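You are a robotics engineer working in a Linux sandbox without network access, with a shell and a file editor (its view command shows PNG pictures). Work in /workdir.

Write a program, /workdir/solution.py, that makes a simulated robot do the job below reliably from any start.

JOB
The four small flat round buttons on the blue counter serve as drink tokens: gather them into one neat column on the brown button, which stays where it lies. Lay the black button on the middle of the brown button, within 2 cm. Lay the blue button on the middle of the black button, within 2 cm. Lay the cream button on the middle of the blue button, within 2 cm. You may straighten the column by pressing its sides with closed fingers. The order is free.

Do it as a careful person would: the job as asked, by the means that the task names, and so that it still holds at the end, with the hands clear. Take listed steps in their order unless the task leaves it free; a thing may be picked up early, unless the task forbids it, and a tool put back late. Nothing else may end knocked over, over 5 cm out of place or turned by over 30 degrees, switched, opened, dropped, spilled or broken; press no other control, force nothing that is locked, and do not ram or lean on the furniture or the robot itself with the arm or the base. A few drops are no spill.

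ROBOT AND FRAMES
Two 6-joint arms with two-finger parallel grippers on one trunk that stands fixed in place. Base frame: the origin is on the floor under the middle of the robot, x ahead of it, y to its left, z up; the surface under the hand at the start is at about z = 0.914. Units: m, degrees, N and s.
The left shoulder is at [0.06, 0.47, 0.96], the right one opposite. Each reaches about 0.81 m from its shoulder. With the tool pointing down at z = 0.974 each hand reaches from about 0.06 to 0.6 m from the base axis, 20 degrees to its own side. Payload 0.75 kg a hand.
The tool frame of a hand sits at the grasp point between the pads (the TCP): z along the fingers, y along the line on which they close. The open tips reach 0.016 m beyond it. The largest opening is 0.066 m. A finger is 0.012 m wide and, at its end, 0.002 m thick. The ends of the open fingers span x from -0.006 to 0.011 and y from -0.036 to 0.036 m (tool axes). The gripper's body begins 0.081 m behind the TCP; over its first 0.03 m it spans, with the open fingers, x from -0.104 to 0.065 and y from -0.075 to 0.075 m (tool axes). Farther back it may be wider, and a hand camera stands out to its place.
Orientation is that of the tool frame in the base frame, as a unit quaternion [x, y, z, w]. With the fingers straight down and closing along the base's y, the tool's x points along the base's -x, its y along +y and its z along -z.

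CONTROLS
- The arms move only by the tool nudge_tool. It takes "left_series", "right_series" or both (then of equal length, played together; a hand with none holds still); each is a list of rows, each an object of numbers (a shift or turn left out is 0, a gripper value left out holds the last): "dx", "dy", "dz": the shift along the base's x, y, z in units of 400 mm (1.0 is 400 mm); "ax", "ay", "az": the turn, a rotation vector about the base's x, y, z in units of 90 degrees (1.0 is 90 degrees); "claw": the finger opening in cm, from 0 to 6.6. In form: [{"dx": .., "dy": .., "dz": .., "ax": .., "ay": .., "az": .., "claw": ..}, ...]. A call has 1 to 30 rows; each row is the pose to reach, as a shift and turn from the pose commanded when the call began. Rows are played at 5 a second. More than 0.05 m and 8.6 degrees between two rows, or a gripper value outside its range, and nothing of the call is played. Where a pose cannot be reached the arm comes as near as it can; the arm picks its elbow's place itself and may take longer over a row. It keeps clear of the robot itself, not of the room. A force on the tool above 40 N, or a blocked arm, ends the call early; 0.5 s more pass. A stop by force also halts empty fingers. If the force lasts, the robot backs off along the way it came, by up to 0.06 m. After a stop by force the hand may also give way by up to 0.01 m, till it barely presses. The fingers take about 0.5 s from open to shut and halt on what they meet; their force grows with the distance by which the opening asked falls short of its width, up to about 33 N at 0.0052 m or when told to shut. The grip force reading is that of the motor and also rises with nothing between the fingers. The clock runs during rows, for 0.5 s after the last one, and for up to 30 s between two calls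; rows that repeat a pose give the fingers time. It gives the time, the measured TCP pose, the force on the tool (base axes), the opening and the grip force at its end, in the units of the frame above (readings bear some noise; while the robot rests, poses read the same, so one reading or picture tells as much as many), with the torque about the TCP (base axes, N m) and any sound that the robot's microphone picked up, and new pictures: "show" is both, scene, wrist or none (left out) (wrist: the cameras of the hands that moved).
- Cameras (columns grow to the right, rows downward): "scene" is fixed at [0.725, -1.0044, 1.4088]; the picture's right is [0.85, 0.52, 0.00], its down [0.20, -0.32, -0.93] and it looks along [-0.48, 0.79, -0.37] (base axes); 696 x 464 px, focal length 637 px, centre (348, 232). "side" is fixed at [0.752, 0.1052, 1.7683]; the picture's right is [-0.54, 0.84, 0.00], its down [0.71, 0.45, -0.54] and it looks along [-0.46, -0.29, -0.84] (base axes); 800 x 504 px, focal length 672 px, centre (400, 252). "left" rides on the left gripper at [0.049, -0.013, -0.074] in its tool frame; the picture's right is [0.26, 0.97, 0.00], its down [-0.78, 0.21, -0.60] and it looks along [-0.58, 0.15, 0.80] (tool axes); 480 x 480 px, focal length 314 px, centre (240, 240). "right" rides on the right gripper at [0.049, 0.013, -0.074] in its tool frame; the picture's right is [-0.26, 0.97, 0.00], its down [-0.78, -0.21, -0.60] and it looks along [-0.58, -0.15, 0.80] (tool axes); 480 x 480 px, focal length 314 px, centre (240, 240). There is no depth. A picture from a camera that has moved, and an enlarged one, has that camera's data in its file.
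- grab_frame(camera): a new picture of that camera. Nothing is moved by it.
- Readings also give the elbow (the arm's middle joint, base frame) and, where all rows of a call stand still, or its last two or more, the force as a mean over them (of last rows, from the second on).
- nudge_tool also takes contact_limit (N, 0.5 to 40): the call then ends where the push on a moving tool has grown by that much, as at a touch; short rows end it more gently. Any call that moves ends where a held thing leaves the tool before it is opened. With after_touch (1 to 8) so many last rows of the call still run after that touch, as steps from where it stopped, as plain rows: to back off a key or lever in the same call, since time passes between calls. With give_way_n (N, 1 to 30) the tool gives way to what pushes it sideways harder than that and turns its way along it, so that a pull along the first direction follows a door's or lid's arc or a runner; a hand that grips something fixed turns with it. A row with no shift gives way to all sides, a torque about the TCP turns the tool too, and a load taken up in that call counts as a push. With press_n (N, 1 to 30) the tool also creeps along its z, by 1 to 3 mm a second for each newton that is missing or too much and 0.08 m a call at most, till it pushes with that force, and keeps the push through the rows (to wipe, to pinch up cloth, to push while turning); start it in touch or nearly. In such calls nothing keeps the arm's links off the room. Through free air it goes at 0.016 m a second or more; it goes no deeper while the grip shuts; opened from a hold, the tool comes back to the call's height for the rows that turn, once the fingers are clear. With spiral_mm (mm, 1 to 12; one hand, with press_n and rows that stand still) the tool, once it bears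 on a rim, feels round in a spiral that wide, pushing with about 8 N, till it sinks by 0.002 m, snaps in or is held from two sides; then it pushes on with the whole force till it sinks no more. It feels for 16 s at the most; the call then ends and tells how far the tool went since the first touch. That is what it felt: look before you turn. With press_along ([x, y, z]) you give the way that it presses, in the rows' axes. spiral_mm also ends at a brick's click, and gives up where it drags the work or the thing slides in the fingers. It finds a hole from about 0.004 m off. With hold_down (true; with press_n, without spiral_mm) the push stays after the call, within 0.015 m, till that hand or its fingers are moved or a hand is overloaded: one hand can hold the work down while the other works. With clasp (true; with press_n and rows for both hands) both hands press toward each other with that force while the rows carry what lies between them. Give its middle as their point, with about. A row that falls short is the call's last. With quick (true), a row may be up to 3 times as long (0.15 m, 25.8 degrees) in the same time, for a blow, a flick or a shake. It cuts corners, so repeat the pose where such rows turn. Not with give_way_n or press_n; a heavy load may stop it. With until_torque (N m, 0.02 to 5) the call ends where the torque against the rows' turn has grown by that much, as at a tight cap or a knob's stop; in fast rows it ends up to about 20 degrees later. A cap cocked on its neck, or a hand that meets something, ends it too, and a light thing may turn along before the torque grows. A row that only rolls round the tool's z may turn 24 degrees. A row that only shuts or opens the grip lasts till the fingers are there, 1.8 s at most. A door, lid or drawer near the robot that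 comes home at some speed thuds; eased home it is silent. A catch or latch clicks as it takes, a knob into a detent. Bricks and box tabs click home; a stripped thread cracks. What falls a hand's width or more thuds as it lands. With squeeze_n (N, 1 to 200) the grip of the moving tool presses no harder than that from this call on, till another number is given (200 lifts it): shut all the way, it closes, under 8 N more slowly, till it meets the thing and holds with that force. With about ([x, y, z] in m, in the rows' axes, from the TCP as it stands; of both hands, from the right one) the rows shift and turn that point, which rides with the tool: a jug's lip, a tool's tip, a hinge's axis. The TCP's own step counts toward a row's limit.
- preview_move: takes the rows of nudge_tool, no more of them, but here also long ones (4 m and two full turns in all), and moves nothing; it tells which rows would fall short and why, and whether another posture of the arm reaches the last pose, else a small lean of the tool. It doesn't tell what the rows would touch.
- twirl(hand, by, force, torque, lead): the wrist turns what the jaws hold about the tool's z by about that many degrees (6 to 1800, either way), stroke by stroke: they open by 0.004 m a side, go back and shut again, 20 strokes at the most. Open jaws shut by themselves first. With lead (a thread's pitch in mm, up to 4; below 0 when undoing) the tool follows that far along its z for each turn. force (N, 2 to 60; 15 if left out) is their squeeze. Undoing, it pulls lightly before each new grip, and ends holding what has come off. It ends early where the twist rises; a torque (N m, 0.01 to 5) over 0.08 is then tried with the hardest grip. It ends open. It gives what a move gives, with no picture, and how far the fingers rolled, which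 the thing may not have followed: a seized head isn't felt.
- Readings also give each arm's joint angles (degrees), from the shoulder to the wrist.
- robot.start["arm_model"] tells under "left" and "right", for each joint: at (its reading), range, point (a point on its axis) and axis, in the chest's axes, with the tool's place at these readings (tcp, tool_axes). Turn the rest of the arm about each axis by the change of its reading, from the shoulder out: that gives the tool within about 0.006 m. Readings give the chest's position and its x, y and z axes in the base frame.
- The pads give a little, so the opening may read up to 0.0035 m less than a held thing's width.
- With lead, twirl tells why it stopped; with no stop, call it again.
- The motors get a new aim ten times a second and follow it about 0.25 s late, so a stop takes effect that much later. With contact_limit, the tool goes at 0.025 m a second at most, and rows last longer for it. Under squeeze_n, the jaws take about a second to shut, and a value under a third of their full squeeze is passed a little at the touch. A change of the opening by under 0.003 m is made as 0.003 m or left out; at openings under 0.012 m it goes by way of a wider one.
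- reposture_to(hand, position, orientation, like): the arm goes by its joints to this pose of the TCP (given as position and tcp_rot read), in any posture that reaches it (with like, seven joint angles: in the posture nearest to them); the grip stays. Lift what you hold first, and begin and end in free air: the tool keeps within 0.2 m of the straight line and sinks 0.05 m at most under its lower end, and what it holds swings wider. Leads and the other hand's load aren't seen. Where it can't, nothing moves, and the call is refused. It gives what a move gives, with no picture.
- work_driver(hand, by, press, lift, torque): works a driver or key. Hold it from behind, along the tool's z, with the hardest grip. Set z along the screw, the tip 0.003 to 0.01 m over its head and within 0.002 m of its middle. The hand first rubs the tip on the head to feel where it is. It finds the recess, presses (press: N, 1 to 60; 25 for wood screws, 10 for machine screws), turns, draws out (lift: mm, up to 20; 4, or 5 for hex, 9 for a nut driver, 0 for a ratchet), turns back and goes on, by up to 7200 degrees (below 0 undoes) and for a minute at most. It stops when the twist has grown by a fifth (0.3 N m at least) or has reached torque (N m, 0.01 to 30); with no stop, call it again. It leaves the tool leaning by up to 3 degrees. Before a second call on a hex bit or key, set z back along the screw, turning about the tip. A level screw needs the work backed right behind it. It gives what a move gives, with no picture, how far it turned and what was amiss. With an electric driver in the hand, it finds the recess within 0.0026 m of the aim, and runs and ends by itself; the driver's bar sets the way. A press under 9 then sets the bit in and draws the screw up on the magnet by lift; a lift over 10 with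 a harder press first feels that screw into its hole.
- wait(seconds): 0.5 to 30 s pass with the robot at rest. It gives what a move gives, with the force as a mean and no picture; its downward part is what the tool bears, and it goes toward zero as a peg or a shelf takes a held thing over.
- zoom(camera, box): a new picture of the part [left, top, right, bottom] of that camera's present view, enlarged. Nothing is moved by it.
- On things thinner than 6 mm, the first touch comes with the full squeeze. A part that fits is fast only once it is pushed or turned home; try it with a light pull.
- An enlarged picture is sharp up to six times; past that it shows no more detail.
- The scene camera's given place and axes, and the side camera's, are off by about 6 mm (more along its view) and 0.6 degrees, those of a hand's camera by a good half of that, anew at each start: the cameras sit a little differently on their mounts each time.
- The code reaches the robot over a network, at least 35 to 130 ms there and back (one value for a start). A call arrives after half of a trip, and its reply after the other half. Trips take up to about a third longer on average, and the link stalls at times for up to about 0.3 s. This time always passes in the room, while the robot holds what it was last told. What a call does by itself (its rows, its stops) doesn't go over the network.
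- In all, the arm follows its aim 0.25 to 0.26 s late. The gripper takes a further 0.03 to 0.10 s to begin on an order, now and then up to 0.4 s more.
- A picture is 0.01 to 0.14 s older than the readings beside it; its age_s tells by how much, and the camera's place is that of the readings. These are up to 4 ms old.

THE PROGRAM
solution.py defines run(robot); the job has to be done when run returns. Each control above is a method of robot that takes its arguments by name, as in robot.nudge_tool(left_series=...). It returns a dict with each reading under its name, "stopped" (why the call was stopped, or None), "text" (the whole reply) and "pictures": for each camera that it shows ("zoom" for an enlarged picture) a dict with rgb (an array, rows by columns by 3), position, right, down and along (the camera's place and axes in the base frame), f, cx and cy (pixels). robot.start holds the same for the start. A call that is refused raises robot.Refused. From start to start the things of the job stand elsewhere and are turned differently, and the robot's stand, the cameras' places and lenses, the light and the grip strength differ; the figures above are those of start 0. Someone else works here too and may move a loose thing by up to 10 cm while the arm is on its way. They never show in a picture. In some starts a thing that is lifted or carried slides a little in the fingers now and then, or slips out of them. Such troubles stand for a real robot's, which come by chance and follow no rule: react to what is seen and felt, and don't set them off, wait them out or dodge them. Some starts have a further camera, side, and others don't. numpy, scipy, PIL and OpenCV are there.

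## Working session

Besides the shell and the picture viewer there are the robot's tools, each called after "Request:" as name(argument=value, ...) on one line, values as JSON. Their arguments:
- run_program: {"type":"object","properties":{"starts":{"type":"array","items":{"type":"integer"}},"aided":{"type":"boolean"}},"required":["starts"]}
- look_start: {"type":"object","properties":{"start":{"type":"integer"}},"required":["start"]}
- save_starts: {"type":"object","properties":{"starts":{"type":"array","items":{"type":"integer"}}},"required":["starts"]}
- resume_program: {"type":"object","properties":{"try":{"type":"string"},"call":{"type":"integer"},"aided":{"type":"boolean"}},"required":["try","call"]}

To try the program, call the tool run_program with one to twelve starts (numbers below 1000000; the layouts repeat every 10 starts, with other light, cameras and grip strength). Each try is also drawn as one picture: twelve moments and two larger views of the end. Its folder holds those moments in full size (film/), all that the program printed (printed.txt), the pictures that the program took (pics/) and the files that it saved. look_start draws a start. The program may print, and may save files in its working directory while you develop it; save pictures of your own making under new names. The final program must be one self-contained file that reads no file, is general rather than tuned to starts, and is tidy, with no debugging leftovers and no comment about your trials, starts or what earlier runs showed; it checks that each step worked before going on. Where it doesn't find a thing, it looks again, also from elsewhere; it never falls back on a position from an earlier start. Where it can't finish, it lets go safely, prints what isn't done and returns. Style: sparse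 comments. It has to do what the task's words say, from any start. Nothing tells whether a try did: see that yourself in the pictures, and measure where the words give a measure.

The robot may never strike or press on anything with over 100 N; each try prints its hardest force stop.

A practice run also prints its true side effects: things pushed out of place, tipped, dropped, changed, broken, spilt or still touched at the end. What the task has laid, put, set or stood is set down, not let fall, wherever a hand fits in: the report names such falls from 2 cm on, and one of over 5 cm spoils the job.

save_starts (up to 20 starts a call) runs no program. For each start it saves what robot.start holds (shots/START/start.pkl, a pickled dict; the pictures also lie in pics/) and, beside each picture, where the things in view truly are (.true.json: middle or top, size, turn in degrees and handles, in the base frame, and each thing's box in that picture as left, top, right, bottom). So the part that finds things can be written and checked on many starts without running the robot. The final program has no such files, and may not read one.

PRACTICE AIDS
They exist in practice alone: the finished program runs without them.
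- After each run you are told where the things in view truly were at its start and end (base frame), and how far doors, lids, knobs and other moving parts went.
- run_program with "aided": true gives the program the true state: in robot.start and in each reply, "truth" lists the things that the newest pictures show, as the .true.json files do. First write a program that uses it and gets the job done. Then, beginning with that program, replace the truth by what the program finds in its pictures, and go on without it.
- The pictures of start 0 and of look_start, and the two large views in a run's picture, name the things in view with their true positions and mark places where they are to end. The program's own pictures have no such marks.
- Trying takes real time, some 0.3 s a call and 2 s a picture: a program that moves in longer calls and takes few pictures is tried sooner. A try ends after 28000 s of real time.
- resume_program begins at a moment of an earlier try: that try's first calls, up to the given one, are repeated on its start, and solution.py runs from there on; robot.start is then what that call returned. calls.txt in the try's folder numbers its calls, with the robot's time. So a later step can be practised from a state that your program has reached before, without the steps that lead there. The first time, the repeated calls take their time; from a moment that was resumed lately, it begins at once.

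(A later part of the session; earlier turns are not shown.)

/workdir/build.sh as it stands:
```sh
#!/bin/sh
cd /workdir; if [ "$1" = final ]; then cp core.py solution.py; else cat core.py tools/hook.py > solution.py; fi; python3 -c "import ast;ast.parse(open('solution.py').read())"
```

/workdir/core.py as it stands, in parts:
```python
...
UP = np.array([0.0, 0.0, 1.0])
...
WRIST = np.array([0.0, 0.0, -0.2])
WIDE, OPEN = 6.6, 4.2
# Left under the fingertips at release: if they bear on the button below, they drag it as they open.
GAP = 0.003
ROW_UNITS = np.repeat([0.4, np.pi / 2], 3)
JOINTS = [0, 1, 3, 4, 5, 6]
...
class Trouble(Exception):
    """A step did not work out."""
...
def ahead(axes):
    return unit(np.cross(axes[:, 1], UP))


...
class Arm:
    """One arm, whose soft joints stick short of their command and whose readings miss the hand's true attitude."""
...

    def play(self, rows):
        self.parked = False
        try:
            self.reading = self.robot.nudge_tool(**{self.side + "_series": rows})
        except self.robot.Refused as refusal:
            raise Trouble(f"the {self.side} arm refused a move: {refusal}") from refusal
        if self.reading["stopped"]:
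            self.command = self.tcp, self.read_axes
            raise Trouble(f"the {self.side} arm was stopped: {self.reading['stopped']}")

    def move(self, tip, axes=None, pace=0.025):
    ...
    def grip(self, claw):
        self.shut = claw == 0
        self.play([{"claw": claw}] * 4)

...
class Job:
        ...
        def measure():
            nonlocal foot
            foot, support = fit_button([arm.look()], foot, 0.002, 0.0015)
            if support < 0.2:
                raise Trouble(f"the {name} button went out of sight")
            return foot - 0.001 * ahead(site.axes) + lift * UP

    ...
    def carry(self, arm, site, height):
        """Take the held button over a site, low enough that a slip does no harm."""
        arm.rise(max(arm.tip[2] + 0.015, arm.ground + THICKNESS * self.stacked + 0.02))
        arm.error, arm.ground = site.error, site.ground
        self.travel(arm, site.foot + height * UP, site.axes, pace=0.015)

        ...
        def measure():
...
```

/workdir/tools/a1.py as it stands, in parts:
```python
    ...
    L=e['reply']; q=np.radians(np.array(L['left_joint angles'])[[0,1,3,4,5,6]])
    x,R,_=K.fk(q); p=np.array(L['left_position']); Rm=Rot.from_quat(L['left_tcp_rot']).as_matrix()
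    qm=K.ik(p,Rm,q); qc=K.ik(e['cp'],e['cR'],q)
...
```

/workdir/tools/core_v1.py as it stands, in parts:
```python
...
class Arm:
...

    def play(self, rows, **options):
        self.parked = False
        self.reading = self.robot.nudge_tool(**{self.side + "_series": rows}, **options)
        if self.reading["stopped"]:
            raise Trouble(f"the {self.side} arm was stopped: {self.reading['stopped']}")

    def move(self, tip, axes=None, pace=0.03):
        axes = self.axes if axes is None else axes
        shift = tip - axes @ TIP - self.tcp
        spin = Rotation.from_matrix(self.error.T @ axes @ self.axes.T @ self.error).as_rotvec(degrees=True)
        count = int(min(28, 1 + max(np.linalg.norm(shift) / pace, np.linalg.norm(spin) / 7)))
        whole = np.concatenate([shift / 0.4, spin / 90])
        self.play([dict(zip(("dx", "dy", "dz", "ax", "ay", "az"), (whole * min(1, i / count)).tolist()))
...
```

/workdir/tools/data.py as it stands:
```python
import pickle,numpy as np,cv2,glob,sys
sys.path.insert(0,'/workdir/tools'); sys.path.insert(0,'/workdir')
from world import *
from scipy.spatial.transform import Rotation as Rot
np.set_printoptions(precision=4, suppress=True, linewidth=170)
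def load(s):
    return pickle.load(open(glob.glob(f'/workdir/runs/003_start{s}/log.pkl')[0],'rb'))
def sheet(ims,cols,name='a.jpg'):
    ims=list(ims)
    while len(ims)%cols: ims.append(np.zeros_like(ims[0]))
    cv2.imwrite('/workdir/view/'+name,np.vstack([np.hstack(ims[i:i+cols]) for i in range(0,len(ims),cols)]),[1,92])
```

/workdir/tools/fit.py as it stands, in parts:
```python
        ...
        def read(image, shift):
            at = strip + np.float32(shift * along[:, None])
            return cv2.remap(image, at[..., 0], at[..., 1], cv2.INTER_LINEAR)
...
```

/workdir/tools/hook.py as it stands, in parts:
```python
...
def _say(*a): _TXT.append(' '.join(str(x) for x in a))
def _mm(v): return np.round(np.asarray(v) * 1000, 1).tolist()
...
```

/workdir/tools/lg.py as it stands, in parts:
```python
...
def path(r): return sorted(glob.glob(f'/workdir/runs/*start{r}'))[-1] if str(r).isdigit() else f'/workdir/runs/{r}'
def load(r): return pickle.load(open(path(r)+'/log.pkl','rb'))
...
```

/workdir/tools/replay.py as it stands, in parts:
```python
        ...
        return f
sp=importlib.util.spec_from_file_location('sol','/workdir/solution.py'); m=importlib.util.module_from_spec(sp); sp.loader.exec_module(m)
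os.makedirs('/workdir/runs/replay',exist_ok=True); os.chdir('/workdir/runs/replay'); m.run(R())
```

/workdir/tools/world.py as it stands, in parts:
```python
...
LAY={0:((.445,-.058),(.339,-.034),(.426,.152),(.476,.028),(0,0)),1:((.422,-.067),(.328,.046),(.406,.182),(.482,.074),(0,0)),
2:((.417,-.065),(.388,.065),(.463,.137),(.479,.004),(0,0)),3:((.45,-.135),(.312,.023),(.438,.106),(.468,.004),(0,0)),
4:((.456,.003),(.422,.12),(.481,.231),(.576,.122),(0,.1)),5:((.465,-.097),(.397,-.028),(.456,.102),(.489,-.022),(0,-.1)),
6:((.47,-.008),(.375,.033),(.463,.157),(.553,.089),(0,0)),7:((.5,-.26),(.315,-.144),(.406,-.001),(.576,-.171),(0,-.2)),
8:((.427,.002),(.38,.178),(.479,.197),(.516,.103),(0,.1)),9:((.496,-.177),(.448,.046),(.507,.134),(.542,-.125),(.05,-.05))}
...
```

```bash
cd /workdir && cat tools/pics.py; python3 - <<'E'
import sys; sys.path.insert(0,'tools')
from lg import *
for s,i in ((44,101),(45,138),(46,146)):
    L,F=load(s); n,k,o=L[i]; print(s,len(list(k.values())[0]),o['t']-L[i-1][2]['t'],[l for l in o['text'].split('\n') if 'sound' in l.lower() or 'stop' in l.lower() or 'hear' in l.lower()], list(o.keys())[-4:])
E
grep -A8 -m1 'held thing' runs/008_start44/trace.txt | tail -4| cut -c1-140;  grep -A30 -m1 'held thing' runs/008_start44/trace.txt | grep -E 'found|seen'| cut -c1-200; grep found runs/008_start44/trace.txt | grep '(' | cut -c1-200;  grep found runs/008_start45/trace.txt | grep '(' | cut -c1-200 | head -5; grep -A8 -m1 'held thing' runs/008_start46/trace.txt | tail -2| cut -c1-140; grep -A12 -m1 'held thing' runs/008_start46/trace.txt | grep seen;  grep -A12 -m1 'held thing' runs/008_start45/trace.txt | grep seen
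```

```text
import sys; sys.path.insert(0,'/workdir/tools')
from lg import *
L,F=load(sys.argv[1]); ims=[]
for i in range(int(sys.argv[2]),int(sys.argv[3])+1):
    n,k,o=L[i]
    for c,p in o.get('pictures',{}).items():
        im=np.asarray(p['rgb'])[:,:,::-1].copy(); cv2.putText(im,f'{i} {c}',(3,14),0,.5,(0,255,255)); ims.append(cv2.resize(im,(400,400),interpolation=cv2.INTER_AREA))
sheet(ims,int(sys.argv[4]) if len(sys.argv)>4 else 4)
  align [-0.11,0.16,0.78] -0.7
  found {'black': 0.62}
  seen {'black': [422.6,123.0,3.0]}
108 t192 l to [421.1,124.3,30.0] err [-0.2,-0.1,-1.3] [0.1,0.2,0.1] F [-3.4,4.0,-3.4] w 0.0418
  found {'black': 0.62}
  seen {'black': [422.6,123.0,3.0]}
  found {'black': 0.59}
  seen {'black': [422.7,123.0,3.9]}
  found {'black': 0.59}
  seen {'black': [422.9,123.3,5.3]}
  found {'blue': (0.59,[483.8,235.0,0.0]),'brown': (0.6,[426.3,123.7,0.0]),'black': (0.63,[460.0,7.5,0.0]),'cream': (0.61,[580.0,126.2,0.0])}
  found {'cream': (0.58,[568.8,125.0,0.0]),'brown': (0.49,[415.0,121.2,0.0]),'black': (0.63,[448.8,5.0,0.0])}
  found {'blue': (0.59,[353.8,225.0,0.0]),'black': (0.5,[431.3,125.0,0.0]),'cream': (0.57,[581.3,126.2,0.0])}
  found {'cream': (0.53,[566.3,122.5,0.0]),'black': (0.4,[418.8,126.2,0.0])}
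  found {'blue': (0.62,[440.0,98.7,0.0]),'brown': (0.59,[382.5,-27.5,0.0]),'black': (0.56,[445.0,-92.5,0.0]),'cream': (0.63,[470.0,-22.5,0.0])}
  found {'cream': (0.62,[476.3,-31.3,0.0]),'brown': (0.61,[388.8,-36.3,0.0]),'blue': (0.64,[445.0,86.2,0.0]),'black': (0.6,[452.5,-103.8,0.0])}
  found {'blue': (0.46,[386.3,-32.5,0.0])}
  found {'blue': (0.55,[393.8,-38.8,0.0]),'cream': (0.53,[637.5,51.2,0.0])}
  found {'blue': (0.56,[385.0,-33.8,0.0])}
  seen {'blue': [374.2,34.4,9.3]}
153 t266 l to [373.1,36.0,36.3] err [-0.3,1.1,0.7] [-0.1,0.3,0.1] F [0.6,-1.8,1.7] w 0.0416
  seen {'blue': [374.2,34.4,9.3]}
  seen {'blue': [374.5,34.2,8.1]}
  seen {'blue': [400.4,-37.7,7.9]}
  seen {'blue': [401.0,-37.5,7.9]}Traceback (most recent call last):
  File "<stdin>", line 4, in <module>
KeyError: 't'
```

View /workdir/runs/008_start45/film.png

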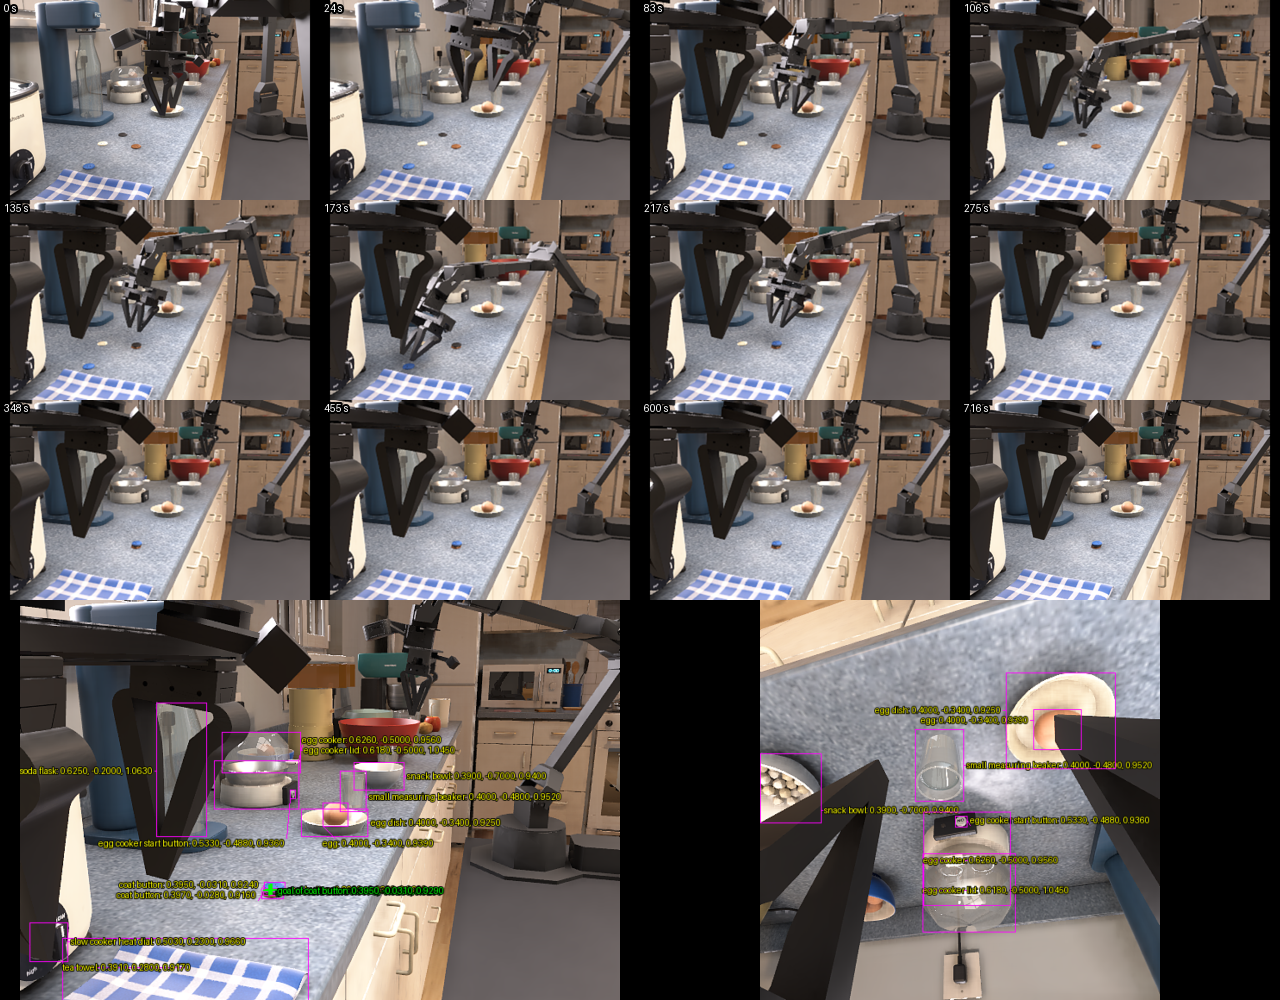

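```bash
cd /workdir && python3 - <<'E'
s=open('core.py').read()
s=s.replace('''WIDE, OPEN = 6.6, 4.2
''','''WIDE, OPEN = 6.6, 4.2
# Light, since a hard squeeze would shoot a slipping button across the counter.
SQUEEZE = 5
''')
s=s.replace('''    def play(self, rows):
        self.parked = False
        try:
            self.reading = self.robot.nudge_tool(**{self.side + "_series": rows})
        except self.robot.Refused as refusal:
            raise Trouble(f"the {self.side} arm refused a move: {refusal}") from refusal
        if self.reading["stopped"]:
            self.command = self.tcp, self.read_axes
            raise Trouble(f"the {self.side} arm was stopped: {self.reading['stopped']}")
''','''    def play(self, rows, **options):
        self.parked = False
        try:
            self.reading = self.robot.nudge_tool(**{self.side + "_series": rows}, **options)
        except self.robot.Refused as refusal:
            raise Trouble(f"the {self.side} arm refused a move: {refusal}") from refusal
        reason = self.reading["stopped"]
        if reason:
            self.reading = self.robot.wait(seconds=1.5)
            self.command = self.tcp, self.read_axes
            raise Trouble(reason)
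''')
s=s.replace('''self.play([{"claw": claw}] * 4)''','''self.play([{"claw": claw}] * 4, squeeze_n=SQUEEZE)''')
open('core.py','w').write(s)
E
./build.sh; grep -A45 -m1 'held thing' runs/008_start46/trace.txt | grep -E 'seen|INSP' | cut -c1-150
```

```text
  seen {'blue': [374.2,34.4,9.3]}
  seen {'blue': [374.5,34.2,8.1]}
INSPECTED left blue [374.5,34.2,8.1] lean 20 yaw -54
  seen {'cream': [486.7,29.8,1.3]}
  seen {'blue': [375.1,34.0,7.2],'cream': [485.5,31.9,0.4]}
  seen {'blue': [375.5,34.0,7.6]}
INSPECTED left blue [375.5,34.0,7.6] lean 30 yaw -54
  seen {'cream': [487.3,28.6,0.5]}
  seen {'cream': [487.7,28.3,0.6]}
INSPECTED left cream [487.7,28.3,0.6] lean 30 yaw -46
```

Request:
run_program(starts=[44,45,46])

```text
start 44: the program ran to its end; ended at 322 s after 190 calls; force stops 0; side effects: none; picture: runs/009_start44/film.png
truly, at the start (base frame, m): coat button middle [0.456, 0.003, 0.916], turned -133.0 degrees; coat button middle [0.422, 0.12, 0.916], turned 130.0 degrees; coat button middle [0.481, 0.231, 0.916], turned 28.0 degrees; coat button middle [0.576, 0.122, 0.916], turned -61.0 degrees; cup of popcorn kernels middle [0.4, -0.69, 0.949], turned 90.0 degrees; snack bowl middle [0.39, -0.5, 0.94], turned 90.0 degrees; slow cooker heat dial middle [0.503, 0.43, 0.966], turned to 210.0 degrees (shut 210.0, open 0.0); big popcorn bowl middle [0.462, -0.88, 0.974], turned 90.0 degrees; tea towel middle [0.391, 0.48, 0.917], its own corners [[0.486, 0.618, 0.915], [0.48, 0.619, 0.917], [0.48, 0.609, 0.918], [0.483, 0.607, 0.919]], 27% lying open; slow cooker lid middle [0.633, 0.43, 1.119], turned -90.0 degrees; slow cooker middle [0.633, 0.43, 1.004], turned -90.0 degrees; egg middle [0.669, -0.551, 0.948], turned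 -161.0 degrees; tub drawer middle [0.513, -0.555, 0.76], slid to 0.0 (shut 0.0, open 0.4); egg middle [0.703, -0.557, 0.981], turned -42.0 degrees; egg middle [0.702, -0.58, 0.949], turned 89.0 degrees; cereal bowl middle [0.7, -0.55, 0.948], turned 90.0 degrees
truly, at the end (base frame, m): coat button middle [0.421, 0.121, 0.92], turned -109.0 degrees; coat button middle [0.422, 0.12, 0.916], turned 130.0 degrees; coat button middle [0.42, 0.121, 0.924], turned 0.0 degrees; coat button middle [0.423, 0.121, 0.928], turned -61.0 degrees; snack bowl middle [0.39, -0.5, 0.94], turned 90.0 degrees; tea towel middle [0.391, 0.48, 0.917], its own corners [[0.486, 0.618, 0.915], [0.48, 0.619, 0.917], [0.48, 0.609, 0.918], [0.483, 0.607, 0.919]], 27% lying open; small measuring beaker middle [0.4, -0.28, 0.952], turned 90.0 degrees; cup of popcorn kernels middle [0.4, -0.69, 0.949], turned 90.0 degrees; egg cooker start button middle [0.533, -0.288, 0.936], slid to -0.0 (shut 0.0, open 0.002); slow cooker lid middle [0.633, 0.43, 1.119], turned -90.0 degrees; egg middle [0.4, -0.14, 0.939], turned 90.0 degrees; egg dish middle [0.4, -0.14, 0.925], turned 90.0 degrees; egg cooker lid middle [0.618, -0.3, 1.045], turned to -0.0 degrees (shut 0.0, open 100.0); slow cooker middle [0.633, 0.43, 1.004], turned -90.0 degrees; egg cooker middle [0.626, -0.3, 0.956], turned -90.0 degrees; linen top drawer middle [0.513, 0.411, 0.76], slid to -0.0 (shut 0.0, open 0.4)
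truly, parts that move: slow cooker heat dial turns from 210 (shut) to 0 (open) degrees: 210 at the start, 210 to 210 on the way, 210 at the end; tub drawer slides from 0 (shut) to 400 (open) mm: 0 at the start, 0 to 0 on the way, 0 at the end; popcorn popper hood turns from 0 (shut) to 100 (open) degrees: -0 at the start, -0 to -0 on the way, -0 at the end; egg cooker start button slides from 0 (shut) to 2 (open) mm: -0 at the start, -0 to -0 on the way, -0 at the end; egg cooker lid turns from 0 (shut) to 100 (open) degrees: -0 at the start, -0 to -0 on the way, -0 at the end; soda maker sealing collar slides from 0 (shut) to 8 (open) mm: 0 at the start, 0 to 0 on the way, 0 at the end; soda maker gas button slides from 0 (shut) to 11 (open) mm: -0 at the start, -0 to -0 on the way, -0 at the end; linen top drawer slides from 0 (shut) to 400 (open) mm: -0 at the start, -0 to -0 on the way, -0 at the end
Looking again: stopped in row 6 (left hand): the held thing left the tool; the commanded pose is now the measured one.
Looking again: the black button has moved.
Done: the black, blue and cream buttons stand on the brown one.
calls 191 cpu 77

start 45: the program ran to its end; ended at 280 s after 157 calls; force stops 0; side effects: none; picture: runs/009_start45/film.png
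truly, at the start (base frame, m): coat button middle [0.465, -0.097, 0.916], turned 79.0 degrees; coat button middle [0.397, -0.028, 0.916], turned -36.0 degrees; coat button middle [0.456, 0.102, 0.916], turned -59.0 degrees; coat button middle [0.489, -0.022, 0.916], turned 146.0 degrees; snack bowl middle [0.39, -0.7, 0.94], turned 90.0 degrees; cup of popcorn kernels middle [0.4, -0.89, 0.949], turned 90.0 degrees; tea towel middle [0.391, 0.28, 0.917], its own corners [[0.485, 0.418, 0.915], [0.48, 0.419, 0.917], [0.48, 0.409, 0.918], [0.483, 0.408, 0.919]], 27% lying open; slow cooker heat dial middle [0.503, 0.23, 0.966], turned to 210.0 degrees (shut 210.0, open 0.0); small measuring beaker middle [0.4, -0.48, 0.952], turned 90.0 degrees; egg cooker start button middle [0.533, -0.488, 0.936], slid to -0.0 (shut 0.0, open 0.002); slow cooker lid middle [0.633, 0.23, 1.119], turned -90.0 degrees; egg cooker lid middle [0.618, -0.5, 1.045], turned to -0.0 degrees (shut 0.0, open 100.0); egg middle [0.67, -0.751, 0.948], turned -161.0 degrees; slow cooker middle [0.633, 0.23, 1.004], turned -90.0 degrees; tub drawer middle [0.513, -0.755, 0.76], slid to 0.0 (shut 0.0, open 0.4); linen top drawer middle [0.513, 0.211, 0.76], slid to -0.0 (shut 0.0, open 0.4)
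truly, at the end (base frame, m): coat button middle [0.397, -0.027, 0.92], turned 89.0 degrees; coat button middle [0.397, -0.028, 0.916], turned -36.0 degrees; coat button middle [0.395, -0.027, 0.924], turned -55.0 degrees; coat button middle [0.394, -0.027, 0.928], turned 156.0 degrees; small measuring beaker middle [0.4, -0.48, 0.952], turned 90.0 degrees; egg middle [0.4, -0.34, 0.939], turned 90.0 degrees; egg dish middle [0.4, -0.34, 0.925], turned 90.0 degrees; tea towel middle [0.391, 0.28, 0.917], its own corners [[0.485, 0.418, 0.915], [0.48, 0.419, 0.917], [0.48, 0.409, 0.918], [0.483, 0.408, 0.919]], 27% lying open; egg cooker start button middle [0.533, -0.488, 0.936], slid to -0.0 (shut 0.0, open 0.002); slow cooker heat dial middle [0.503, 0.23, 0.966], turned to 210.0 degrees (shut 210.0, open 0.0); snack bowl middle [0.39, -0.7, 0.94], turned 90.0 degrees; egg cooker lid middle [0.618, -0.5, 1.045], turned to -0.0 degrees (shut 0.0, open 100.0); egg cooker middle [0.626, -0.5, 0.956], turned -90.0 degrees; slow cooker lid middle [0.633, 0.23, 1.119], turned -90.0 degrees; soda maker sealing collar middle [0.613, -0.2, 1.208], slid to 0.0 (shut 0.0, open 0.008); soda flask middle [0.625, -0.2, 1.063], turned 90.0 degrees
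truly, parts that move: slow cooker heat dial turns from 210 (shut) to 0 (open) degrees: 210 at the start, 210 to 210 on the way, 210 at the end; egg cooker start button slides from 0 (shut) to 2 (open) mm: -0 at the start, -0 to -0 on the way, -0 at the end; egg cooker lid turns from 0 (shut) to 100 (open) degrees: -0 at the start, -0 to -0 on the way, -0 at the end; tub drawer slides from 0 (shut) to 400 (open) mm: 0 at the start, 0 to 0 on the way, 0 at the end; linen top drawer slides from 0 (shut) to 400 (open) mm: -0 at the start, -0 to -0 on the way, -0 at the end; soda maker sealing collar slides from 0 (shut) to 8 (open) mm: 0 at the start, 0 to 0 on the way, 0 at the end; canning drawer slides from 0 (shut) to 400 (open) mm: 0 at the start, 0 to 0 on the way, 0 at the end; soda maker gas button slides from 0 (shut) to 11 (open) mm: -0 at the start, -0 to -0 on the way, -0 at the end
Done: the black, blue and cream buttons stand on the brown one.
calls 158 cpu 64

start 46: the program ran to its end; ended at 303 s after 175 calls; force stops 0; side effects: none; picture: runs/009_start46/film.png
truly, at the start (base frame, m): coat button middle [0.47, -0.008, 0.916], turned -21.0 degrees; coat button middle [0.375, 0.033, 0.916], turned 145.0 degrees; coat button middle [0.463, 0.157, 0.916], turned -104.0 degrees; coat button middle [0.553, 0.089, 0.916], turned -107.0 degrees; egg middle [0.4, -0.24, 0.939], turned 90.0 degrees; egg dish middle [0.4, -0.24, 0.925], turned 90.0 degrees; slow cooker heat dial middle [0.503, 0.33, 0.966], turned to 210.0 degrees (shut 210.0, open 0.0); tea towel middle [0.391, 0.38, 0.917], its own corners [[0.486, 0.518, 0.915], [0.48, 0.519, 0.917], [0.48, 0.509, 0.918], [0.483, 0.507, 0.919]], 27% lying open; soda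 flask middle [0.625, -0.1, 1.063], turned 90.0 degrees; small measuring beaker middle [0.4, -0.38, 0.952], turned 90.0 degrees; soda maker sealing collar middle [0.613, -0.1, 1.208], slid to 0.0 (shut 0.0, open 0.008); slow cooker lid middle [0.633, 0.33, 1.119], turned -90.0 degrees; slow cooker middle [0.633, 0.33, 1.004], turned -90.0 degrees; linen top drawer middle [0.513, 0.311, 0.76], slid to -0.0 (shut 0.0, open 0.4); canning drawer middle [0.513, -0.172, 0.76], slid to 0.0 (shut 0.0, open 0.4); egg cooker start button middle [0.533, -0.388, 0.936], slid to -0.0 (shut 0.0, open 0.002)
truly, at the end (base frame, m): coat button middle [0.373, 0.033, 0.92], turned -6.0 degrees; coat button middle [0.375, 0.033, 0.916], turned 145.0 degrees; coat button middle [0.373, 0.034, 0.924], turned -168.0 degrees; coat button middle [0.373, 0.034, 0.928], turned -167.0 degrees; small measuring beaker middle [0.4, -0.38, 0.952], turned 90.0 degrees; tea towel middle [0.391, 0.38, 0.917], its own corners [[0.486, 0.518, 0.915], [0.48, 0.519, 0.917], [0.48, 0.509, 0.918], [0.483, 0.507, 0.919]], 27% lying open; snack bowl middle [0.39, -0.6, 0.94], turned 90.0 degrees; egg middle [0.4, -0.24, 0.939], turned 90.0 degrees; slow cooker heat dial middle [0.503, 0.33, 0.966], turned to 210.0 degrees (shut 210.0, open 0.0); egg dish middle [0.4, -0.24, 0.925], turned 90.0 degrees; egg cooker start button middle [0.533, -0.388, 0.936], slid to -0.0 (shut 0.0, open 0.002); egg cooker lid middle [0.618, -0.4, 1.045], turned to -0.0 degrees (shut 0.0, open 100.0); slow cooker lid middle [0.633, 0.33, 1.119], turned -90.0 degrees; egg cooker middle [0.626, -0.4, 0.956], turned -90.0 degrees; slow cooker middle [0.633, 0.33, 1.004], turned -90.0 degrees; cup of popcorn kernels middle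 [0.4, -0.79, 0.949], turned 90.0 degrees
truly, parts that move: slow cooker heat dial turns from 210 (shut) to 0 (open) degrees: 210 at the start, 210 to 210 on the way, 210 at the end; soda maker sealing collar slides from 0 (shut) to 8 (open) mm: 0 at the start, 0 to 0 on the way, 0 at the end; linen top drawer slides from 0 (shut) to 400 (open) mm: -0 at the start, -0 to -0 on the way, -0 at the end; canning drawer slides from 0 (shut) to 400 (open) mm: 0 at the start, 0 to 0 on the way, 0 at the end; egg cooker start button slides from 0 (shut) to 2 (open) mm: -0 at the start, -0 to -0 on the way, -0 at the end; soda maker gas button slides from 0 (shut) to 11 (open) mm: -0 at the start, -0 to -0 on the way, -0 at the end; egg cooker lid turns from 0 (shut) to 100 (open) degrees: -0 at the start, -0 to -0 on the way, -0 at the end
Done: the black, blue and cream buttons stand on the brown one.
calls 176 cpu 66
```

```bash
cd /workdir; python3 tools/tab.py 9 | cut -c1-190; grep -B8 -A28 -m1 'held thing' runs/009_start44/trace.txt | grep -vE 'align|found' | cut -c1-130; grep -E 'grip|held' runs/009_start46/trace.txt | cut -c1-100
```

```text
009_start44 ['! move stopped in row 6 (left hand): the held thing left the tool; the', '! inspect the black button has moved']
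   l brown lean 20 pinch n3 z1.3 w0.0251 | lay n3 gap 86.4 top 90  shift ahead -0.5 side 1.1 z -0.2
   l black lean 25 pinch n3 z0.8 w0.0248 | lay n6 gap 3.3 top 33 [1.1,-0.3,-1.7]t0/1.11 [3.7,-0.2,-2.2]t0/0.87 shift ahead -1.4 side 0.7 z 4.1
   l blue  lean 25 pinch n3 z0.6 w0.0251 | lay n5 gap 3.2 top 33 [1.7,0.0,-0.8]t0/1.05 shift ahead -0.4 side -0.7 z 4.4
   l cream lean 35 pinch n3 z2.1 w0.0235 | lay n6 gap 3.0 top 44 [2.3,-0.1,-0.9]t0/1.28 shift ahead 1.9 side 0.7 z 4.1
   Fmax 20
009_start45 []
   r black lean 20 pinch n3 z0.6 w0.0251 | lay n5 gap 2.9 top 31 [1.3,-0.6,-1.9]t0/1.02 shift ahead 0.2 side 0.4 z 2.7
   r blue  lean 40 pinch n4 z-0.4 w0.0236 | lay n9 gap 6.7 top 35 [5.9,-0.9,-4.4]t4/1.25 shift ahead -1.9 side 1.4 z 4.4
   r cream lean 30 pinch n4 z0.7 w0.0248 | lay n5 gap 3.4 top 36 [1.0,-0.3,-1.1]t0/0.72 shift ahead -0.7 side 0.4 z 5.1
   Fmax 24
009_start46 []
   r black lean 30 pinch n4 z1.2 w0.0235 | lay n8 gap 4.3 top 27 [3.9,-0.5,-2.7]t0/0.88 shift ahead -0.6 side 1.7 z 3.8
   l blue  lean 25 pinch n4 z1.0 w0.0235 | lay n14 gap 3.1 top 33 [3.3,0.2,-1.5]t0/0.86 shift ahead -0.9 side -0.1 z 4.3
   l cream lean 40 pinch n3 z1.3 w0.0235 | lay n6 gap 3.3 top 40 [5.5,0.2,-1.1]t0/0.79 shift ahead -1.3 side 0.6 z 4.4
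   Fmax 19
INSPECTED left black [456.8,3.0,0.0] lean 30 yaw -50
  fit 53 [456.9,3.0,-2.9] d [0.1,0.0,0.2] s 1.03
54 t111 l to [456.2,3.8,9.9] err [-1.5,0.6,-1.4] [0.3,-0.0,-0.2] F [7.7,-11.8,2.8] w 0.0421
  fit 55 [456.4,3.0,-2.8] d [-0.5,-0.0,0.0] s 0.82
56 t113 l to [455.8,3.7,3.7] err [-0.7,2.2,-1.7]  F [-5.0,6.8,-3.7] w 0.0421
57 t114 l to [455.8,3.7,0.5] err [0.6,0.1,0.4]  F [-6.4,7.7,-2.0] w 0.0421
58 grip 0 0.0251 [456.4,3.5,1.3] F [0.9,-1.1,0.7]
59 t119 l to [456.4,3.5,24.0] err [1.1,-2.8,-3.1] [0.1,-0.1,-0.4] F [12.8,-14.4,2.8] w 0.0251
  ! move stopped in row 6 (left hand): the held thing left the tool; the commanded pose is now the measured one
62 t125 l to [439.0,69.0,50.0] err [0.5,0.0,-4.3] [0.5,0.2,0.1] F [0.8,-1.0,-2.5] w 0.0
63 t128 l to [408.6,134.4,90.0] err [1.0,-2.4,0.4] [-0.1,0.0,-0.0] F [2.7,-3.2,-1.0] w 0.0
64 grip 4.2 0.0418 [410.0,132.4,90.3] F [1.3,0.1,-1.3]
66 t131 l to [419.5,124.0,55.0] err [-0.7,-0.7,-0.9] [0.2,0.1,-0.2] F [-4.5,4.5,-4.2] w 0.0418
  seen {'brown': [423.5,121.1,-1.5]}
68 t135 l to [422.0,122.5,25.5] err [0.3,0.8,0.3] [0.0,0.0,0.4] F [-1.4,1.5,-3.5] w 0.0418
  seen {'brown': [423.2,121.2,-0.3]}
INSPECTED left brown [423.2,121.2,-0.3] lean 20 yaw -44
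70 t138 l to [422.3,123.3,50.0] err [0.1,0.1,-1.4] [0.1,0.1,0.2] F [-6.6,5.8,-5.6] w 0.0418
71 t140 l to [425.2,83.5,90.0] err [1.1,-0.9,-1.1] [-0.1,0.0,0.1] F [-7.1,7.5,-5.7] w 0.0418
73 t142 l to [435.5,72.6,55.0] err [-0.1,-0.2,-1.2] [0.2,0.1,0.2] F [-3.6,3.2,-1.8] w 0.0418
  seen {'black': [455.0,24.7,-0.3],'cream': [579.4,117.8,0.7]}
  ! inspect the black button has moved
75 t147 l to [409.0,134.9,90.0] err [1.4,-2.2,1.6] [-0.3,-0.1,-0.2] F [7.1,-8.3,5.4] w 0.0418
77 t149 l to [419.9,124.5,55.0] err [0.2,0.3,0.4] [0.1,-0.1,-0.1] F [-3.6,5.6,-4.7] w 0.0418
  seen {'brown': [423.3,120.6,-0.7]}
79 t153 l to [421.8,122.0,26.3] err [-0.9,-0.5,0.3] [-0.2,0.2,-0.1] F [-0.5,0.3,-1.9] w 0.0418
  seen {'brown': [423.2,120.6,0.0]}
3 grip 6.6 0.0659 [268.3,420.4,196.0] F [0.9,-0.1,1.0]
6 grip 6.6 0.0659 [267.9,-420.6,197.4] F [-1.5,-1.0,1.3]
22 grip 6.6 0.0659 [268.2,421.7,195.5] F [-3.3,0.2,-3.9]
38 grip 4.2 0.0421 [356.3,15.4,84.6] F [-2.1,-2.3,-2.7]
60 grip 0 0.0235 [470.0,-8.8,1.2] F [-1.4,-1.4,0.3]
  held [3.9,-0.5,-2.7] tilt 0 s 0.88
74 grip 4.2 0.0416 [373.9,30.4,7.9] F [2.8,4.8,1.4]
84 grip 6.6 0.0656 [271.0,-420.1,204.8] F [-0.7,-1.6,-3.3]
86 grip 4.2 0.0421 [361.5,49.5,83.1] F [-2.0,2.9,-3.8]
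106 grip 0 0.0235 [462.7,159.3,1.0] F [-2.2,2.4,-0.8]
  held [3.3,0.2,-1.5] tilt 0 s 0.86
127 grip 4.2 0.0424 [373.1,38.6,10.8] F [-5.2,5.9,-3.4]
155 grip 0 0.0235 [553.9,92.7,1.3] F [-6.9,6.7,-0.6]
  held [5.5,0.2,-1.1] tilt 0 s 0.79
165 grip 4.2 0.0416 [373.1,40.3,14.9] F [-2.9,1.6,-1.5]
175 grip 6.6 0.0656 [271.6,419.2,203.9] F [-0.7,-1.0,-0.6]
```

```bash
cd /workdir && python3 - <<'E'
import sys,glob; sys.path.insert(0,'tools')
import numpy as np, world
print(type(world.LAY), np.shape(world.LAY[0]) if not isinstance(world.LAY[0],dict) else world.LAY[0].keys())
for d in sorted(glob.glob('runs/00[45789]_start*')):
    s=int(d.split('start')[1]); first={}
    for l in open(d+'/trace.txt'):
        if l.startswith('INSPECTED'):
            p=l.split()
            try: first.setdefault(p[2],np.array(eval(p[3]))[:2])
            except Exception: pass
    lay=world.LAY[s%10]; b=lay if not isinstance(lay,dict) else lay.get('buttons',lay.get('b'))
    try: print(d[5:],[int(np.linalg.norm(first[n]-1000*np.array(b[i])[:2])) if n in first else None for i,n in enumerate(('black','brown','blue','cream'))],end='; ')
    except Exception as e: print(e); break
E
sed -n 1,40p tools/world.py | cut -c1-200
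```

```text
<class 'dict'> (5, 2)
004_start30 [None, None, None, None]; 005_start31 [7, 7, 3, 3]; 005_start32 [10, 8, 3, None]; 005_start33 [2, 3, 4, 4]; 005_start34 [1, 1, 3, 1]; 005_start35 [8, 6, 9, 8]; 005_start36 [2, 2, 6, 4]; 005_start37 [6, 8, 8, None]; 005_start38 [5, 2, 4, 4]; 005_start39 [6, 7, 4, None]; 007_start32 [7, 8, 4, 7]; 007_start37 [5, 9, 9, 9]; 007_start39 [5, 7, 3, 7]; 008_start40 [5, 5, 2, 1]; 008_start41 [5, 7, 3, 3]; 008_start43 [3, 3, 4, 4]; 008_start44 [1, 1, 2, 1]; 008_start45 [4, 5, 9, 7]; 008_start46 [2, 1, 2, 3]; 008_start48 [3, 3, 3, 2]; 009_start44 [0, 0, 2, 1]; 009_start45 [6, 6, 10, 8]; 009_start46 [2, 1, 2, 3]; import numpy as np
# true layouts, for offline checks only: black, brown, blue, cream, (dx,dy) of the furniture
LAY={0:((.445,-.058),(.339,-.034),(.426,.152),(.476,.028),(0,0)),1:((.422,-.067),(.328,.046),(.406,.182),(.482,.074),(0,0)),
2:((.417,-.065),(.388,.065),(.463,.137),(.479,.004),(0,0)),3:((.45,-.135),(.312,.023),(.438,.106),(.468,.004),(0,0)),
4:((.456,.003),(.422,.12),(.481,.231),(.576,.122),(0,.1)),5:((.465,-.097),(.397,-.028),(.456,.102),(.489,-.022),(0,-.1)),
6:((.47,-.008),(.375,.033),(.463,.157),(.553,.089),(0,0)),7:((.5,-.26),(.315,-.144),(.406,-.001),(.576,-.171),(0,-.2)),
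8:((.427,.002),(.38,.178),(.479,.197),(.516,.103),(0,.1)),9:((.496,-.177),(.448,.046),(.507,.134),(.542,-.125),(.05,-.05))}
NAMES=('black','brown','blue','cream')
def box(P,lo,hi): return np.linalg.norm(np.maximum(0,np.maximum(np.array(lo)-P,P-np.array(hi))),axis=-1)
def cyl(P,c,rx,ry,z0,z1):
    d=P[...,:2]-c; n=np.linalg.norm(d,axis=-1); k=np.linalg.norm(d/[rx,ry],axis=-1)
    return np.hypot(np.maximum(0,n*(1-1/k)),np.maximum(0,np.maximum(z0-P[...,2],P[...,2]-z1)))
def dists(P,lay):
    P=P-[*LAY[lay][4],0]
    return dict(flask=cyl(P,(.625,-.1),.04,.04,.93,1.2),sbase=box(P,(.56,-.165,.9),(.8,-.035,.934)),shead=box(P,(.575,-.15,1.21),(.8,-.05,1.3)),
      lever=box(P,(.545,-.115,1.2),(.6,-.085,1.216)),scol=box(P,(.70,-.15,.9),(.8,-.05,1.3)),cooker=cyl(P,(.633,.33),.12,.147,.9,1.11),handle=box(P,(.59,.15,1.045),(.675,.2,1.068)),
      dial=box(P,(.493,.305,.94),(.52,.355,.992)),dish=cyl(P,(.4,-.24),.06,.06,.9,.936),egg=cyl(P,(.4,-.24),.022,.028,.9,.96),beaker=cyl(P,(.4,-.38),.026,.026,.9,.989),
      towel=box(P,(.293,.242,.9),(.486,.518,.922)),eggcooker=cyl(P,(.62,-.388),.09,.09,.9,1.07))
def grid(lo,hi,s=0.01): return np.stack(np.meshgrid(*[np.linspace(a,b,int(np.ceil((b-a)/s))+1) for a,b in zip(lo,hi)]),-1).reshape(-1,3)
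HAND=np.vstack([grid((-.03,-.078,-.11),(.035,.078,-.07)),grid((-.107,-.022,-.135),(-.03,.022,-.095)),grid((.03,-.03,-.1),(.065,.03,-.07)),grid((-.035,-.04,-.235),(.035,.04,-.11)),
  grid((-.028,-.062,-.07),(.028,.062,-.045)),grid((-.015,-.04,-.045),(.02,.04,-.015)),grid((-.003,-.025,-.015),(.01,.025,.01))])
```

```bash
cd /workdir && cat > tools/faults.py <<'E'


# ---- dev: fault injection ----
_PLAN = {}
def _faulty():
    o_stack, o_survey, o_home, o_transfer = Job.stack, Job.survey, Arm.home_in, Job.transfer
    st = dict(off=None, name=None)
    def transfer(job, name, spot, below=None):
        st['name'] = name; _say('TRANSFER', name, 'to', below, _mm(spot[:2]))
        return o_transfer(job, name, spot, below)
    def survey(job):
        o_survey(job)
        for f in _PLAN.pop('survey', []): job.spots[f[0]] = job.spots[f[0]] + [f[1] / 1000, f[2] / 1000, 0]; _say('FAULT', f)
    def home_in(arm, measure, *a):
        off, st['off'] = st['off'], None
        return o_home(arm, measure if off is None else lambda: measure() + off, *a)
    def stack(job, arm, site, below):
        fs = _PLAN.get(st['name']); f = fs.pop(0) if fs else None
        if f:
            _say('FAULT', f); a = ahead(site.axes); d = (f[1] * a + f[2] * np.cross(UP, a)) / 1000
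            if f[0] == 'off': st['off'] = d
            elif f[0] == 'shift': site = site._replace(foot=site.foot + d)
            elif f[0] == 'stop': job.carry(arm, site, .03); raise Trouble('fake stop')
            elif f[0] == 'drop':
                foot = site.foot if len(f) < 4 else np.append(job.spots[f[3]][:2], site.ground)
                job.carry(arm, site._replace(foot=foot + d), .028); arm.grip(3.2); arm.grip(0); raise Trouble('fake slip')
        return o_stack(job, arm, site, below)
    Job.stack, Job.survey, Arm.home_in, Job.transfer = stack, survey, home_in, transfer
_faulty()
_run2 = run
def run(robot):
    _PLAN.update(_PLANS.get(tuple(robot.start['left_position']), {})); _run2(robot)
E
cat > tools/mkfaults.py <<'E'
import sys,glob,pickle,os,json
plans=eval(open('/workdir/tools/plans.txt').read()); c='/workdir/tools/keys.json'; K=json.load(open(c)) if os.path.exists(c) else {}
for s in plans:
    if str(s) not in K: K[str(s)]=list(pickle.load(open(sorted(glob.glob(f'/workdir/runs/*start{s}/log.pkl'))[-1],'rb'))[0][0][2]['left_position'])
json.dump(K,open(c,'w'))
open('/workdir/solution.py','w').write(open('/workdir/core.py').read()+open('/workdir/tools/hook.py').read()+open('/workdir/tools/faults.py').read()+'_PLANS = '+repr({tuple(K[str(s)]):p for s,p in plans.items()})+'\n')
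E
cat > tools/plans.txt <<'E'
{40: dict(black=[('off',0,8)], blue=[('off',16,0)], cream=[('drop',0,5)]),
 41: dict(survey=[('brown',70,-60)], black=[('drop',5,5,'cream')], blue=[('off',0,-15)], cream=[('off',-15,0)]),
 43: dict(black=[('off',-16,0)], blue=[('shift',50,30)], cream=[('off',0,11)]),
 48: dict(survey=[('black',-50,80)], black=[('drop',10,10)], blue=[('stop',0,0)], cream=[('off',15,0)])}
E
python3 tools/mkfaults.py && tail -1 solution.py | cut -c1-200
```

```text
_PLANS = {(0.268, 0.1104, 1.0697): {'black': [('off', 0, 8)], 'blue': [('off', 16, 0)], 'cream': [('drop', 0, 5)]}, (0.3187, 0.1547, 1.069): {'survey': [('brown', 70, -60)], 'black': [('drop', 5, 5, '
```

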